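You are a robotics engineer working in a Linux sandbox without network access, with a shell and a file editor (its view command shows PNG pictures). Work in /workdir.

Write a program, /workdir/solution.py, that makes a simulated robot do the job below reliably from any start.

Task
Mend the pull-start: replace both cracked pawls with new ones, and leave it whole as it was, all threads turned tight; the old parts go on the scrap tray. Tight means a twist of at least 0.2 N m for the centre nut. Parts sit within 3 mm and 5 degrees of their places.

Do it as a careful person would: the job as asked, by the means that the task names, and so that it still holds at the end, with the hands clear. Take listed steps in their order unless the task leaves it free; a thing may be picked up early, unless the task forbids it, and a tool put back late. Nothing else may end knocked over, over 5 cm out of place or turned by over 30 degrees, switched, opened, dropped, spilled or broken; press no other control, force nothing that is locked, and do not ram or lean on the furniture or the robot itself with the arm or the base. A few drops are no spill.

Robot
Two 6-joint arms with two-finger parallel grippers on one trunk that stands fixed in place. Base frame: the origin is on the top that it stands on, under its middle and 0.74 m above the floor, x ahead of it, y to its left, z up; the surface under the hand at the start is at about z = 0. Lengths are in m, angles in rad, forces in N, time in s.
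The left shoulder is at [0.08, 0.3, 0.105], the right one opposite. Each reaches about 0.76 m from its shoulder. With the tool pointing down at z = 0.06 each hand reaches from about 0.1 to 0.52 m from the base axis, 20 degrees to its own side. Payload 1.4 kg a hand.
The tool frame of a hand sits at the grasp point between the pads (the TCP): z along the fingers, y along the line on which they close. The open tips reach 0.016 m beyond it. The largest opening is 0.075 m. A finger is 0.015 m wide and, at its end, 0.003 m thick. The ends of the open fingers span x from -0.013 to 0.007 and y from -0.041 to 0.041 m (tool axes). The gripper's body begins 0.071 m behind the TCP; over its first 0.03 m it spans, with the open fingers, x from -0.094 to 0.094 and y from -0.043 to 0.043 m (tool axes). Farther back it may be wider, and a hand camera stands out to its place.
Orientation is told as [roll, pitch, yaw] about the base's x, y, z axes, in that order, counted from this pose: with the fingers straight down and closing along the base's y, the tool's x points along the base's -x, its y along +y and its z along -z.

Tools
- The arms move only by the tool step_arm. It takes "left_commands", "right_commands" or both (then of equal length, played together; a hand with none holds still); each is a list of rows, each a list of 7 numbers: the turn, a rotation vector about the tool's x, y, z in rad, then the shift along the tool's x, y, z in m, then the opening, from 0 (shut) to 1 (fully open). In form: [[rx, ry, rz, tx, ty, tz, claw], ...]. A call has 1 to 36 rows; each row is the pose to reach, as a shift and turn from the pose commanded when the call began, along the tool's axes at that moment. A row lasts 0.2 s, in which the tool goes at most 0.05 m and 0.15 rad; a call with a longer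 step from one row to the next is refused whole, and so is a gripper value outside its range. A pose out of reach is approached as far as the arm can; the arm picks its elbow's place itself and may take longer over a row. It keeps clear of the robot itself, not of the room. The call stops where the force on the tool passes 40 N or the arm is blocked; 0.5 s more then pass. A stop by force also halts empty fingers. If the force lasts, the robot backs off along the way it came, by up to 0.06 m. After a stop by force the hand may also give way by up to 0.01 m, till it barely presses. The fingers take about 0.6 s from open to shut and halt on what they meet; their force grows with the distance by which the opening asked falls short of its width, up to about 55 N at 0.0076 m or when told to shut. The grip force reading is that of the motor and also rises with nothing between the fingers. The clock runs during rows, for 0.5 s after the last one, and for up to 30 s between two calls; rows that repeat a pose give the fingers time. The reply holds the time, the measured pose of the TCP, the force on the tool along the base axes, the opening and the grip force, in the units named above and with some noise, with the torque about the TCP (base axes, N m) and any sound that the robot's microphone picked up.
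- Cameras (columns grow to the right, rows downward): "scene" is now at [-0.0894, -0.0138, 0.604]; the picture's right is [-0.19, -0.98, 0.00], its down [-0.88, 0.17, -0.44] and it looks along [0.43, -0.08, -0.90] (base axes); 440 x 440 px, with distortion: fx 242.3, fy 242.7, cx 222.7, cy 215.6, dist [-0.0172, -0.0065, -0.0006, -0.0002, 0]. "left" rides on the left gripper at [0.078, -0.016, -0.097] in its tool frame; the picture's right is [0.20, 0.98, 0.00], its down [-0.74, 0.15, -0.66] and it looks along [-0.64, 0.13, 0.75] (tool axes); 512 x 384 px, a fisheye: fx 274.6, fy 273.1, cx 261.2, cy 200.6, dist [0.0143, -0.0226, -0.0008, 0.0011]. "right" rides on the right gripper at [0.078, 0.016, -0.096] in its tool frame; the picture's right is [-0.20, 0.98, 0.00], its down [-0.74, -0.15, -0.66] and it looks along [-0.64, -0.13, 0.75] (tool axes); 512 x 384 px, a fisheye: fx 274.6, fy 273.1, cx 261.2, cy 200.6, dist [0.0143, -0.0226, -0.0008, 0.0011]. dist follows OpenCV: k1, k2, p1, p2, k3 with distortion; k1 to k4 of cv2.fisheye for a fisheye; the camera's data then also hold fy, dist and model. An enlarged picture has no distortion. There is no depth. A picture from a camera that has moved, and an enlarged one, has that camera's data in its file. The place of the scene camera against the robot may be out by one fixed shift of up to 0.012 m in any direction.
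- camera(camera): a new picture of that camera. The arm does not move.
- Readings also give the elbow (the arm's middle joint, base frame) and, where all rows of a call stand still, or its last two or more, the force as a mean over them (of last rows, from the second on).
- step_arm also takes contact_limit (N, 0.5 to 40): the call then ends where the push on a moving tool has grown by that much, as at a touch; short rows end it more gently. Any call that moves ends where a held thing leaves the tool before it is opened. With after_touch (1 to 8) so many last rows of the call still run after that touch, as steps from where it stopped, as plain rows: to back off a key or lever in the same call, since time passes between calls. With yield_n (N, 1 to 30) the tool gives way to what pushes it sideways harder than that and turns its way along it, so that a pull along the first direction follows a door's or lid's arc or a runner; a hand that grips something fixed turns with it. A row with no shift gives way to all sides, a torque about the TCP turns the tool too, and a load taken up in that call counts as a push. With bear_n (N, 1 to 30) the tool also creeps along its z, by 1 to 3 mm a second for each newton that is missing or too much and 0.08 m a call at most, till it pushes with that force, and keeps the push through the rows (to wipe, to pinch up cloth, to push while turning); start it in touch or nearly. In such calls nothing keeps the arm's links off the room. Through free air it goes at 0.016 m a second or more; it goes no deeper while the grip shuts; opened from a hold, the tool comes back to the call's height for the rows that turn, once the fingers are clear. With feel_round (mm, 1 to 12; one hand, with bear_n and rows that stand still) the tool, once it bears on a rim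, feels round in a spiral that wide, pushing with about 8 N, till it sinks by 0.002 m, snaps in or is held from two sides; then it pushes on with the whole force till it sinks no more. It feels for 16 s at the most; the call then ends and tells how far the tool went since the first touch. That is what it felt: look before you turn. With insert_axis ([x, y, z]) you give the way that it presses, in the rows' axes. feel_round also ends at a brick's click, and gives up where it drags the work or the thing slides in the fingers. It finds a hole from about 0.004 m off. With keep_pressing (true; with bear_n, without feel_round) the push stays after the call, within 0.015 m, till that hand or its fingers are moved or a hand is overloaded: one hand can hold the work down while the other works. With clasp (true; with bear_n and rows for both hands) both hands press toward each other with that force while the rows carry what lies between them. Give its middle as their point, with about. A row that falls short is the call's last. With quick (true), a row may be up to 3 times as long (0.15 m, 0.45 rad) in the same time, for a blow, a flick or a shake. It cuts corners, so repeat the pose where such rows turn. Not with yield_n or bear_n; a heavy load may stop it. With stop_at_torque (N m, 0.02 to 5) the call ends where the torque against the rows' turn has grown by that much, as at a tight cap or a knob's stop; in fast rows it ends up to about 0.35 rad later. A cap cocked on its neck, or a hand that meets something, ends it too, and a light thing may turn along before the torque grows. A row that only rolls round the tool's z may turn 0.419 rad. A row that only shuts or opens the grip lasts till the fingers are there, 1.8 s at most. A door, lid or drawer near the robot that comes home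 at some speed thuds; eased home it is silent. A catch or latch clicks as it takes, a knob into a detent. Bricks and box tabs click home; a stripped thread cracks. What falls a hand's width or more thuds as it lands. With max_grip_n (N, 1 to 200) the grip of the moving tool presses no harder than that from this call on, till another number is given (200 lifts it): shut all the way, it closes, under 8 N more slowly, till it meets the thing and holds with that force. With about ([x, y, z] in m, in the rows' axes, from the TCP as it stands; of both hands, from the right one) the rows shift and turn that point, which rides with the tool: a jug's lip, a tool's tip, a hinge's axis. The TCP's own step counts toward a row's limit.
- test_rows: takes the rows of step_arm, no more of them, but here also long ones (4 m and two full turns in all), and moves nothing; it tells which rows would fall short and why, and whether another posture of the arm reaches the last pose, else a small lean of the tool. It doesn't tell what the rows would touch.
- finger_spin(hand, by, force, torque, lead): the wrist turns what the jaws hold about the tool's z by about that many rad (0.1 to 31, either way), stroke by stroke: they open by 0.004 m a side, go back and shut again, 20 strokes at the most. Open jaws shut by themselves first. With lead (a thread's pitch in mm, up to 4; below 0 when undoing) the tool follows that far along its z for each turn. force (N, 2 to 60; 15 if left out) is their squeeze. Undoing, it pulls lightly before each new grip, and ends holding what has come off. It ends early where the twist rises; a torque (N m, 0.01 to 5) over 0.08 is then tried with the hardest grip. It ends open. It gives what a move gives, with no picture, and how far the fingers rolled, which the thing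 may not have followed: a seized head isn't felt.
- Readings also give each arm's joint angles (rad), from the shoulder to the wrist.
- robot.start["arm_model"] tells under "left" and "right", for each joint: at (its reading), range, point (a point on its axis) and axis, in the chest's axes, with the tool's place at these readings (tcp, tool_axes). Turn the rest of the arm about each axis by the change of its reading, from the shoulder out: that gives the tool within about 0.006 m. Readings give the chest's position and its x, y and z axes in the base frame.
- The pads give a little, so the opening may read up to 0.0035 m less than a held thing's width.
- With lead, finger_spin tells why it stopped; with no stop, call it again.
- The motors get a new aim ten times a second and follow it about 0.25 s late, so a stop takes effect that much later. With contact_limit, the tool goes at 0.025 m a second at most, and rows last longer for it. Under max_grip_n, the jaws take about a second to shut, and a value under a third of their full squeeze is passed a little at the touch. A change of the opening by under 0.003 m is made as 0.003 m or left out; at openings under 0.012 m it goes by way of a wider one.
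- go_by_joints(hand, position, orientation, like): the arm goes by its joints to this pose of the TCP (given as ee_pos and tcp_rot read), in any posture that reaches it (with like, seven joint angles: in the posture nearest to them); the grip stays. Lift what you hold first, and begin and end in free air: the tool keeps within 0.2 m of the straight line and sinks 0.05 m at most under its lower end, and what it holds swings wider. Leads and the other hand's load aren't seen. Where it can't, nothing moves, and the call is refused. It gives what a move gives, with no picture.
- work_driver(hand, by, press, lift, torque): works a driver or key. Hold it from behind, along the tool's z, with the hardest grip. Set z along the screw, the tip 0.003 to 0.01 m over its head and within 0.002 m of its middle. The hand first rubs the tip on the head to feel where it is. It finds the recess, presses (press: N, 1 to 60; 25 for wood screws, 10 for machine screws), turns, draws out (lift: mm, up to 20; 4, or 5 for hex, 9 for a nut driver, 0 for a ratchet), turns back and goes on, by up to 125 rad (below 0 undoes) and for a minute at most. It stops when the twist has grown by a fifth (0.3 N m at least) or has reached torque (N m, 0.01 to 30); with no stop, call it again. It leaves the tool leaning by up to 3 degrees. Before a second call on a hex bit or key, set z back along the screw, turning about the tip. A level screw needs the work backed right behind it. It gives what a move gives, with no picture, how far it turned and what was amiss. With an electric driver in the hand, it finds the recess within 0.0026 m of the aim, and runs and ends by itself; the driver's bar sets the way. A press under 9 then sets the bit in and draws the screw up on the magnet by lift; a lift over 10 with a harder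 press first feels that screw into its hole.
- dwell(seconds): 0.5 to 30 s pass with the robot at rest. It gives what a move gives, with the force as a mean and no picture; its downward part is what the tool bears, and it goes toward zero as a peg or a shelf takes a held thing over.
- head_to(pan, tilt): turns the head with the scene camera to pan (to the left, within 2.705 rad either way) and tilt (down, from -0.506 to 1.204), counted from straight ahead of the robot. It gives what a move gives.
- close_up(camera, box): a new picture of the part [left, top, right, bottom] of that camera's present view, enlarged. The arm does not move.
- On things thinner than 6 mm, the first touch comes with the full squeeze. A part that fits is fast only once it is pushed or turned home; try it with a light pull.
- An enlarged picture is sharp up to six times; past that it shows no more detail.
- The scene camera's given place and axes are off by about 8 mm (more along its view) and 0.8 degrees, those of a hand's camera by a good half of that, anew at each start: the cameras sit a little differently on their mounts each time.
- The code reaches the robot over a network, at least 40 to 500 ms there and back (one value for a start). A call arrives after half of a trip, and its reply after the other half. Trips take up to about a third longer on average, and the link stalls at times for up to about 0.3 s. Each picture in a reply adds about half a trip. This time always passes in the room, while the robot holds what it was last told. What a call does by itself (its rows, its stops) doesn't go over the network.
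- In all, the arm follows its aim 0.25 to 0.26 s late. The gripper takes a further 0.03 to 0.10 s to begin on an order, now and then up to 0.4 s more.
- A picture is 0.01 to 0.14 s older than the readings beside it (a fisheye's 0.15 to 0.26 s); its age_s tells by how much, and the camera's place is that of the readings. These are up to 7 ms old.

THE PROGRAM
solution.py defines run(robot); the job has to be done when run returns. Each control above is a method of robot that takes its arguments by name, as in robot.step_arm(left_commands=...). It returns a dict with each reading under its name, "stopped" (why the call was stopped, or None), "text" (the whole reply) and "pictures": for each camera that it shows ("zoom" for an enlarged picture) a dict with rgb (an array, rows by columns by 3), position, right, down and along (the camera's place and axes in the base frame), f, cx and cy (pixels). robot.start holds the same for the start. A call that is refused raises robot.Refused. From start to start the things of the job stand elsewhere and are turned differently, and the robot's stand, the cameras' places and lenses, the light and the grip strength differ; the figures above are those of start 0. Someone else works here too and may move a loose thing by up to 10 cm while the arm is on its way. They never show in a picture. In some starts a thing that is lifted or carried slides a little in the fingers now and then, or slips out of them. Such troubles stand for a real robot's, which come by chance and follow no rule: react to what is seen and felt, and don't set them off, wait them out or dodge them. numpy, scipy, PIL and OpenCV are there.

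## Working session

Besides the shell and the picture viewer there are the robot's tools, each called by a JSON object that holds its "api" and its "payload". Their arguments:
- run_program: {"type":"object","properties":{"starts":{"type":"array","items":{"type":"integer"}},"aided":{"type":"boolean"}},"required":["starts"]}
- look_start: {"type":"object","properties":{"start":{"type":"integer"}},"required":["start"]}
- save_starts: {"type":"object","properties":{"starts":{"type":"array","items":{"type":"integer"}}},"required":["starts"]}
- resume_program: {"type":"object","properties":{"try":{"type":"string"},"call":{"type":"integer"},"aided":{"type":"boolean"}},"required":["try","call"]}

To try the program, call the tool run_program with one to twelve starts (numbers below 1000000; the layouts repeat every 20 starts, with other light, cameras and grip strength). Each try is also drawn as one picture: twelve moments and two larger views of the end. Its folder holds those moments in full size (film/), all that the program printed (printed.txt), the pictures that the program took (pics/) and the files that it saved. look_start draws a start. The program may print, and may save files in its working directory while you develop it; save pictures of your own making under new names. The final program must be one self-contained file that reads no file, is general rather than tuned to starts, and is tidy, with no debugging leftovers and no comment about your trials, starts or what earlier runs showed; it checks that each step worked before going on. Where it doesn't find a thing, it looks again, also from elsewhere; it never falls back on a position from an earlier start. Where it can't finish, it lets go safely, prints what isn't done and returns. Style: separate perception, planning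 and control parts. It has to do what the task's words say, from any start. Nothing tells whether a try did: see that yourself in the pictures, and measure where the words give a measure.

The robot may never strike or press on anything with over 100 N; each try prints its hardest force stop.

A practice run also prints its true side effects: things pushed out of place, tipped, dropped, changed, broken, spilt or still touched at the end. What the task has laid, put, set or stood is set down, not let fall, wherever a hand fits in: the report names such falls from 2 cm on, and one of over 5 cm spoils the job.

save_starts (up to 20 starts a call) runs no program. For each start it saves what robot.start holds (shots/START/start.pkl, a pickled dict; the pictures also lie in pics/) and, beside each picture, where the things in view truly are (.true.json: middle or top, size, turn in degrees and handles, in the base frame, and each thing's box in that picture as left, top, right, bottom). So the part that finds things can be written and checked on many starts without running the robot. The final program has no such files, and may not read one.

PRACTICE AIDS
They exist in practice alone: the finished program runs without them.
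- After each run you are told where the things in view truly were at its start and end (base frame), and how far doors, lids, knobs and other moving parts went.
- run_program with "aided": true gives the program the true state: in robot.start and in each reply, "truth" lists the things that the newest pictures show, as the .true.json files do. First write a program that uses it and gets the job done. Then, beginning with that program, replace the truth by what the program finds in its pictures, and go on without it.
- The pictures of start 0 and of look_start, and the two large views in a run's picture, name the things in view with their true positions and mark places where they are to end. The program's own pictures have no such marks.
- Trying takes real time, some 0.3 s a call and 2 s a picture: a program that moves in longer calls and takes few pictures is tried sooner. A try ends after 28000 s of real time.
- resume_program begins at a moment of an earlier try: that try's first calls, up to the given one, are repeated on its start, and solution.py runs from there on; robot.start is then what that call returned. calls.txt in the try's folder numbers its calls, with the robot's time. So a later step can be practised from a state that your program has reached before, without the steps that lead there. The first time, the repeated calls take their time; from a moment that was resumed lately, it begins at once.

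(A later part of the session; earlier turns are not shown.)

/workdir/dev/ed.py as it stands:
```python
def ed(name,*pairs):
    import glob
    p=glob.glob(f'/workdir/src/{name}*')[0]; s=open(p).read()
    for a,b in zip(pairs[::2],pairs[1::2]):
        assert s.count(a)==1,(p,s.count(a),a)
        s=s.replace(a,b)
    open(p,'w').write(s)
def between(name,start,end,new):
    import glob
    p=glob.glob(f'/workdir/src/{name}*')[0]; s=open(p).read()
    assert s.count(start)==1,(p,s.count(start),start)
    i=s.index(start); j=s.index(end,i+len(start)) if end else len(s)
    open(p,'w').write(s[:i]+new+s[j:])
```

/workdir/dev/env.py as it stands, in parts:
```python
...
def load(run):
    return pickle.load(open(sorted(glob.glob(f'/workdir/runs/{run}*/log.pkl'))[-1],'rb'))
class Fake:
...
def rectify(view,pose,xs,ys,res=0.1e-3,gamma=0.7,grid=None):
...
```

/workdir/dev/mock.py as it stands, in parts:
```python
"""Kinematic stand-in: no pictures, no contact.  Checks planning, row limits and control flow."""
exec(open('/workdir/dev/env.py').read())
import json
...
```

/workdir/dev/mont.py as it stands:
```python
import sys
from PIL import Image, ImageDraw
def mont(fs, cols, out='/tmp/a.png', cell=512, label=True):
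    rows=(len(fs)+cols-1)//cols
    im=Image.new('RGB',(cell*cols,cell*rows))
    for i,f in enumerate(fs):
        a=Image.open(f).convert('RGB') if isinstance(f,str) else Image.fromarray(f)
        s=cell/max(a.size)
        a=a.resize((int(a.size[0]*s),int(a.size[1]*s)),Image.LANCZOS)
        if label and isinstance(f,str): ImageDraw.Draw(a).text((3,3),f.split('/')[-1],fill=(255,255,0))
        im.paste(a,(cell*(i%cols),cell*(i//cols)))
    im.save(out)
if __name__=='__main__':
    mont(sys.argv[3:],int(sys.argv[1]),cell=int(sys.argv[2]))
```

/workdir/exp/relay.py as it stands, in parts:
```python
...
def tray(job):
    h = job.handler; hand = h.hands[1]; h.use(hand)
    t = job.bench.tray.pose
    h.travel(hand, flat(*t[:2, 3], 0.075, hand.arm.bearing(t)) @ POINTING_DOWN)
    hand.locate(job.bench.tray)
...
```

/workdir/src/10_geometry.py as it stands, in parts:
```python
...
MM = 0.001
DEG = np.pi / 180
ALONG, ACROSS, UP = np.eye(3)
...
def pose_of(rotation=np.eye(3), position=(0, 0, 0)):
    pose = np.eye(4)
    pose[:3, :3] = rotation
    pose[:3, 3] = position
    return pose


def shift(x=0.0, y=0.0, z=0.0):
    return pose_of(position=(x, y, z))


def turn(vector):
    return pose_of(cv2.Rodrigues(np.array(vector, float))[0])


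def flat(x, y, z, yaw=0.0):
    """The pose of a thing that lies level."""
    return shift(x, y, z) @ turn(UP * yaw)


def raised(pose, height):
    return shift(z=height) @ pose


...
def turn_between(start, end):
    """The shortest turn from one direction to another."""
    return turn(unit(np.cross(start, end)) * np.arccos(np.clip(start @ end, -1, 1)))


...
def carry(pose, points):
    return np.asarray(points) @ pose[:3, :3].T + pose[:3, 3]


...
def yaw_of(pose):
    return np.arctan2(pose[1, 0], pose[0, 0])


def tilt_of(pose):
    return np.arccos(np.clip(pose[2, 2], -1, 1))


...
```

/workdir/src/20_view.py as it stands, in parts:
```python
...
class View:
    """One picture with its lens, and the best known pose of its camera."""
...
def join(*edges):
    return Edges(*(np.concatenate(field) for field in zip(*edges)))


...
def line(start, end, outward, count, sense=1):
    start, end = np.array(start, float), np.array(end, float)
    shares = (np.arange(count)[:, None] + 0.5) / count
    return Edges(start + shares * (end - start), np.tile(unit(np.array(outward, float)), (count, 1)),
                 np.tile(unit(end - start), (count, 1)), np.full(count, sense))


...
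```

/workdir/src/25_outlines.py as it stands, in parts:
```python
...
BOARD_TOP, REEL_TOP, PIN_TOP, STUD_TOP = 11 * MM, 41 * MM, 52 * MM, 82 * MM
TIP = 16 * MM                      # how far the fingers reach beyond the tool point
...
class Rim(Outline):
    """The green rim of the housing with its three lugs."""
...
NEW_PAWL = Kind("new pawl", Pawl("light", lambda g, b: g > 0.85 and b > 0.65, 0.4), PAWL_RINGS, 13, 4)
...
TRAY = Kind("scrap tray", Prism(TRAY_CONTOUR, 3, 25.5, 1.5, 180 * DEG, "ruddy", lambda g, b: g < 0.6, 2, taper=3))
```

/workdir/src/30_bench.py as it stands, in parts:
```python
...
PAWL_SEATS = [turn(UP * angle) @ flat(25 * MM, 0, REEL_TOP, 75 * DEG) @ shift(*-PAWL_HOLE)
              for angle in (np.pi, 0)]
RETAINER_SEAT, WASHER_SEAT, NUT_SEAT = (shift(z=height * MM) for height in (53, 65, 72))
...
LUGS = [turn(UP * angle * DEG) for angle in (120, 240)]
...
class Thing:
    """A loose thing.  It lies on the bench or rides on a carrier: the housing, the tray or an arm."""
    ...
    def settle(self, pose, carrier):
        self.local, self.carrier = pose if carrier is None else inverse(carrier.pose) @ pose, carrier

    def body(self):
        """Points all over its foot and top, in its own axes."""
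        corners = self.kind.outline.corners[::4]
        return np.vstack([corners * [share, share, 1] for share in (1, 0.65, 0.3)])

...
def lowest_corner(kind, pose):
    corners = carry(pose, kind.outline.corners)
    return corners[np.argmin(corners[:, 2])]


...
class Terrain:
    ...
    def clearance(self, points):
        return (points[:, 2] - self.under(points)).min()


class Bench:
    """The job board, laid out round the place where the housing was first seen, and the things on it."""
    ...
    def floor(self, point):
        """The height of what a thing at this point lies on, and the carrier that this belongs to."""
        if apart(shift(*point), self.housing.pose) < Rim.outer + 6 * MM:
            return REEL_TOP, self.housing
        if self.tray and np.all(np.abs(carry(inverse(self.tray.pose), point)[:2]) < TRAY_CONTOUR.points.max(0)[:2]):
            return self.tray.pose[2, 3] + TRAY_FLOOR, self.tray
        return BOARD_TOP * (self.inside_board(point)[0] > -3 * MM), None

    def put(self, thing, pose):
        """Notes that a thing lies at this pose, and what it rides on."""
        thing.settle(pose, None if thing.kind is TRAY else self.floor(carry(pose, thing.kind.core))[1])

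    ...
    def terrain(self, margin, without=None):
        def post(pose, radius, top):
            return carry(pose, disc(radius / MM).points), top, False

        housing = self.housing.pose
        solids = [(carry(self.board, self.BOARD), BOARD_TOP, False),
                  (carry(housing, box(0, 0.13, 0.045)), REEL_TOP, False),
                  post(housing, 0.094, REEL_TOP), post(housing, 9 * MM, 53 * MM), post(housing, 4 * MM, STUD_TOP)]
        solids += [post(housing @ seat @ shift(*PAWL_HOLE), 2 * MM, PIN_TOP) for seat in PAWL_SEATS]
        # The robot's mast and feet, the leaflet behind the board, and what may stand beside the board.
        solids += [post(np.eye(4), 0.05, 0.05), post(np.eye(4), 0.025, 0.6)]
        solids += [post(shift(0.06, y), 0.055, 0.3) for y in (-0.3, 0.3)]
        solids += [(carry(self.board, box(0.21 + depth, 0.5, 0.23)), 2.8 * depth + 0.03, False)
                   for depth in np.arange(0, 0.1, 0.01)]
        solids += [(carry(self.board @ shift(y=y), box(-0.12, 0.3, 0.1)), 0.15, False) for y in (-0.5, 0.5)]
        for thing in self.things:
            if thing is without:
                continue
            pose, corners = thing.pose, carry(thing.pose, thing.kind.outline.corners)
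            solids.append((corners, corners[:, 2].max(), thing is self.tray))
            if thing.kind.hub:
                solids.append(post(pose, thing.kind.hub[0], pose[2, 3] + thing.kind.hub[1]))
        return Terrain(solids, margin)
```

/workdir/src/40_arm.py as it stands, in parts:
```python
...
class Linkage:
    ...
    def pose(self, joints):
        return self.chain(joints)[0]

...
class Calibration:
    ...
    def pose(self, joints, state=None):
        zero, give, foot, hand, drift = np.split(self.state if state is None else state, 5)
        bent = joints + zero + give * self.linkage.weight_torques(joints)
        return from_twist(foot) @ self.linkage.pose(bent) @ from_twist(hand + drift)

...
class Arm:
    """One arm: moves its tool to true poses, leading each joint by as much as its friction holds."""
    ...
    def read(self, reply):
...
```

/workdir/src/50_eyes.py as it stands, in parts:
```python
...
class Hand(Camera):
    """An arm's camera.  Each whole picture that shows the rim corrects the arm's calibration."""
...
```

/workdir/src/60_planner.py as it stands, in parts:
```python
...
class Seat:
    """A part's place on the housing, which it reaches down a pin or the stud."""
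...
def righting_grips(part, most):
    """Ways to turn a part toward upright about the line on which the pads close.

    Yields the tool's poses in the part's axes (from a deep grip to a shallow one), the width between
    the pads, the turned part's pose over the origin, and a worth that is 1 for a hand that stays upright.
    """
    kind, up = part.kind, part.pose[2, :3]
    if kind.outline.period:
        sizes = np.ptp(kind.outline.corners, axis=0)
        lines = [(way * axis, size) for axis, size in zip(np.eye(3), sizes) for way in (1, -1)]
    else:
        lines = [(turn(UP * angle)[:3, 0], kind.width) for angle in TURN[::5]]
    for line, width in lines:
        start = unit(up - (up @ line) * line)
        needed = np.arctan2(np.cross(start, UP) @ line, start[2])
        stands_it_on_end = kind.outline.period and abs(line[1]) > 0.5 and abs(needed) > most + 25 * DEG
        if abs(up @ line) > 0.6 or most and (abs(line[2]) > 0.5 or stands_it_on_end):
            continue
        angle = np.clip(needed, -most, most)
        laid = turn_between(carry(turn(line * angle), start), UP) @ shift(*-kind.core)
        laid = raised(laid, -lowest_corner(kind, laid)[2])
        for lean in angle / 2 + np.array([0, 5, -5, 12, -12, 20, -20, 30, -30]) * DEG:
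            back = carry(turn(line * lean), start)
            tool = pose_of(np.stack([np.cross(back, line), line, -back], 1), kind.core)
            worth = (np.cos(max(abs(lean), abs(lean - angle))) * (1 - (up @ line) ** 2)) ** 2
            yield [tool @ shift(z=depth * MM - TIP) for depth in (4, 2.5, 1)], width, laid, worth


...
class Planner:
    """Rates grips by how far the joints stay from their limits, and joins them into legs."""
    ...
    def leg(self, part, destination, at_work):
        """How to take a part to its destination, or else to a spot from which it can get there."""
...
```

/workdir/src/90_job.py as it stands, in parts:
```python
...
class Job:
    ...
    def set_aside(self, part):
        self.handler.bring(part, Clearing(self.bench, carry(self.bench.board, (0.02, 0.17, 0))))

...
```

```bash
cd /workdir && cat > dev/feas.py <<'E'
exec(open('/workdir/dev/env.py').read())
rng=np.random.default_rng(0)
start=pickle.load(open('/workdir/shots/0/start.pkl','rb'))
arms=[Arm(Fake(start),s) for s in ('left','right')]
def trial(axis,kind,roll,where):
    b=Bench(flat(*axis,0,0)); b.tray=Thing(TRAY,flat(axis[0]+0.11,axis[1]-0.21,BOARD_TOP,np.pi/2))
    for i,t in enumerate(b.old_pawls): t.settle(b.tray.pose@shift(0.024*(2*i-1),0,0.003),b.tray)
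    if kind is NEW_PAWL:
        for i,t in enumerate((b.nut,b.washer,b.retainer)): t.settle(flat(axis[0]+0.07*i-0.05,axis[1]+0.2,BOARD_TOP),None)
        part=Thing(NEW_PAWL,np.eye(4)); b.new_pawls=[part,Thing(NEW_PAWL,PAWL_SEATS[1],b.housing)]
    else:
        b.new_pawls=[Thing(NEW_PAWL,s,b.housing) for s in PAWL_SEATS]; part=b.washer; b.nut.settle(flat(axis[0],axis[1]+0.2,BOARD_TOP),None)
    T=b.terrain(0,without=part)
    while True:
        xy=np.array(axis)+(rng.uniform(-0.06,0.06,2) if where=='reel' else rng.uniform([-0.17,-0.3],[0.17,0.25]))
        p=flat(*xy,0,rng.uniform(0,6.28))@turn(ALONG*roll*DEG)@shift(*-kind.core); fl=b.floor(np.r_[xy,0])[0]
        p=raised(p,fl-lowest_corner(kind,p)[2]); b.put(part,p)
        if (where=='reel')==(np.linalg.norm(xy-axis)<0.058) and T.clearance(carry(p,part.body()))>-1e-4 and (where=='reel' or np.linalg.norm(xy-axis)>0.09): break
    P=Planner(b,[Hand(a,b) for a in arms])
    try: leg=P.leg(part,Seat(b,PAWL_SEATS[0] if kind is NEW_PAWL else WASHER_SEAT,PIN_TOP),None); return f'{leg.ease*100:.0f}'+('' if leg.final else 'r' if tilt_of(leg.stop)<0.7 else 'c')
    except Trouble: return f'X{np.round((xy-axis)/MM).astype(int)}{yaw_of(p)/DEG:.0f}'
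for kind,roll,where in eval(sys.argv[1]):
    print(kind.name,roll,where,' '.join(trial(ax,kind,roll,where) for ax in [(0.265,0.1),(0.315,0.05),(0.265,0.15),(0.315,0.15)]*int(sys.argv[2])),flush=True)
E
(python3 dev/feas.py "[(NEW_PAWL,0,'reel'),(NEW_PAWL,90,'reel'),(WASHER,42,'reel'),(NEW_PAWL,180,'reel')]" 5 & python3 dev/feas.py "[(NEW_PAWL,0,'b'),(NEW_PAWL,90,'b'),(WASHER,0,'b'),(WASHER,0,'reel')]" 5; wait)
```

```text
new pawl 0 reel 11 25 28 24 26 21r 26 19 X[ 10 -24]-118 27 27r 25 18r 20r 25 X[-25  10]-161 25 19r 25 27
new pawl 90 reel 28c 15r 18r 18r 6r 17r 18r 18r 1r 18r 16r 11r 18r 18r 18r 27c 18r 18r 15r 12r
new pawl 0 b X[ 36 101]-164 21 14r 20r 30r 15r 27r 25 X[-89 182]21 26r 25 25 X[-102  218]131 27r 28r 21 27 8r X[-156  103]-139 X[-160   96]6
new pawl 90 b 13r 17r 15r 5r 29c 18r 16r 29c 18r 18r 26c 18r 18r 15r 18r 18r 27c 11r 18r 18r
washer 42 reel 14r 29c 14r 30c 4r 30c 4r 15r 17r 28c 13r 30c 16r 9r 10r 16r 15r 28c 27c 6r
washer 0 b 26 15 25 21 10r 19 27 23 25 20 26 25 26 22 26 21r 26r 19 25 25
new pawl 180 reel 3c 15c 18c X[-15  25]83 18c X[ -8 -44]-121 18c 18c 18c X[ 31 -46]89 X[12 35]67 X[-22 -15]178 X[-3 39]62 10c X[-14 -31]106 18c 18c 17c 18c 18c
washer 0 reel 25 22r 24 24 25 21r 26 24 26r 22r 25 24 25 13 24 21r 22 22r 25 24
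```

```bash
cd /workdir && cat > /tmp/e.py <<'E'
exec(open('/workdir/dev/ed.py').read())
ed('60','''        laid = turn_between(carry(turn(line * angle), start), UP) @ shift(*-kind.core)
''','''        new_up = carry(turn(line * angle), start)
        laid = pose_of(np.stack([np.cross(line, new_up), line, new_up])) @ shift(*-kind.core)
''','''            yield [tool @ shift(z=depth * MM - TIP) for depth in (4, 2.5, 1)], width, laid, worth''',
'''            yield [shift(offset * MM) @ tool @ shift(z=depth * MM - TIP) for offset in offsets
                   for depth in (4, 2.5, 1)], width, laid, worth''',
'''        angle = np.clip(needed, -most, most)
''','''        angle = np.clip(needed, -most, most)
        offsets = (0, -8, 7) if kind.outline.period and not line[0] else (0,)
''')
ed('30','''                  post(housing, 0.094, REEL_TOP), post(housing, 9 * MM, 53 * MM), post(housing, 4 * MM, STUD_TOP)]
''','''                  post(housing, 0.078, REEL_TOP), post(housing, 9 * MM, 53 * MM), post(housing, 4 * MM, STUD_TOP)]
        solids += [post(housing @ lug @ shift(0.082), 11 * MM, Rim.height) for lug in LUGS]
''')
ed('90','''(0.02, 0.17, 0)''','''(0.06, 0.17, 0)''')
E
python3 /tmp/e.py; (python3 dev/feas.py "[(NEW_PAWL,0,'reel'),(NEW_PAWL,180,'reel')]" 7 & python3 dev/mock.py chaos 2 4 7 12 2>&1 | grep -v "slipped\|Not done" | cut -c1-250; wait); python3 - <<'E'
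exec(open('/workdir/dev/env.py').read())
st=pickle.load(open('/workdir/shots/0/start.pkl','rb')); v=View(st['pictures']['scene'])
mont([rectify(v,shift(0.265,0.1,0.011),(-0.2,0.25),(-0.4,0.4),res=0.8e-3,grid=0.05)],1,cell=800)
E
```

```text
new pawl 0 reel 11 25 28 24 26 21r 26 19 28r 27 27r 25 18r 20r 25 X[-25  10]-161 25 19r 25 27 26 26r 26 28 25 26r 26r 27
new pawl 180 reel 1c 18c 16c 11c 18c 18c 18c 27c 18c 18c 16c 12c 29c 17c 29c 18c 18c 18c 18c 4c 18c 17c 18c 4c 18c 15c 18c 29c
Could not fit the first new pawl: no hand has room and reach for the new pawl.
2 sim 300 calls 107 cpu 10 wL0.25 rL0.29 cL0.21 cL0.16 nL0.26
Both pawls are replaced and the nut is tight.
4 sim 492 calls 183 cpu 22 wL0.23 rL0.23 cR0.15 cR0.12 nR0.23~ nL0.13 nL0.15~ nL0.13 nR0.27~ nL0.26 rL0.23 wL0.23 nL0.23
Could not fit the first new pawl: no hand has room and reach for the new pawl.
7 sim 322 calls 115 cpu 10 wL0.24 rL0.29 cL0.18 cL0.13 nR0.26~
Both pawls are replaced and the nut is tight.
12 sim 545 calls 202 cpu 19 wL0.25 rL0.28 cR0.15 cR0.15 cL0.24~ cR0.26 nR0.26~ nL0.26 nL0.18~ nL0.26 nR0.26~ nL0.26 rL0.28 wL0.25 nL0.23
```

View /tmp/a.png

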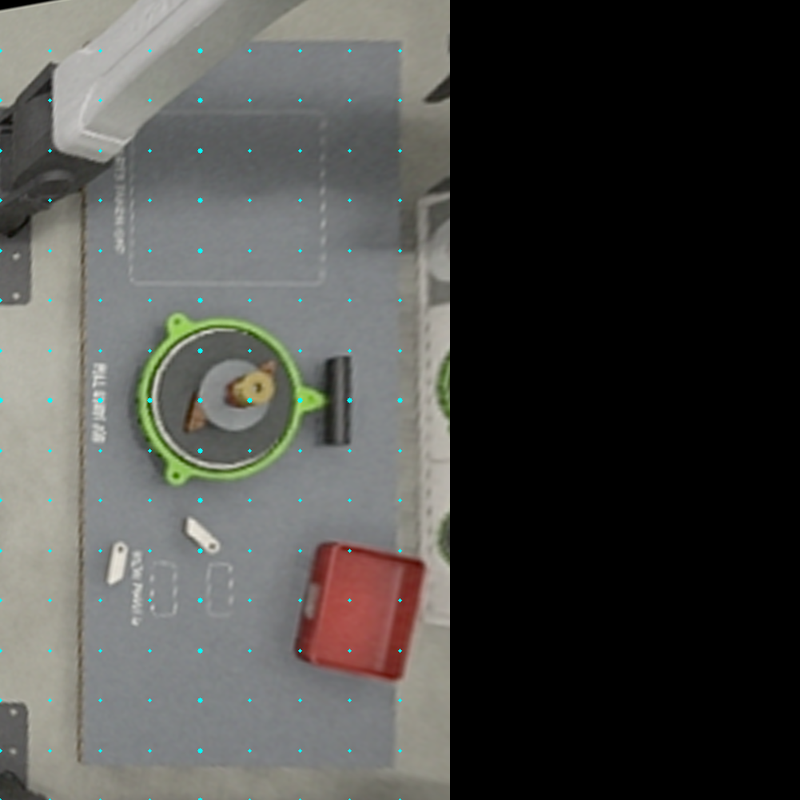

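```bash
cd /workdir; wc -l src/*; ls dev exp runs | head -80
```

```text
   132 src/10_geometry.py
   234 src/20_view.py
   283 src/25_outlines.py
   184 src/30_bench.py
   293 src/40_arm.py
   300 src/50_eyes.py
   228 src/60_planner.py
   297 src/70_handler.py
   194 src/80_nut.py
    95 src/90_job.py
  2240 total
dev:
avg.py
ba1.py
ba2.py
build.py
cmp1.py
cmp2.py
devhead.py
ed.py
env.py
feas.py
fing1.py
fing2.py
fits.py
kin1.py
lib0.py
mock.py
mont.py
parts1.py
tight.py
vis0.py
wire.py

exp:
chaos.py
hold.py
press.py
relay.py

runs:
002_start1
003_start1
004_start1
005_start1
005_start2
005_start3
006_start1
007_start2
007_start3
008_start0
008_start15
008_start2
008_start4
008_start7
008_start9
009_start0
009_start15
009_start2
009_start4
009_start5
009_start9
010_start0
010_start2
010_start3
010_start5
011_start0
011_start2
011_start3
012_start22
012_start23
012_start24
012_start25
012_start26
012_start27
012_start28
012_start29
012_start32
012_start36
012_start37
012_start38
013_start41
013_start42
013_start44
013_start45
013_start47
013_start55
```

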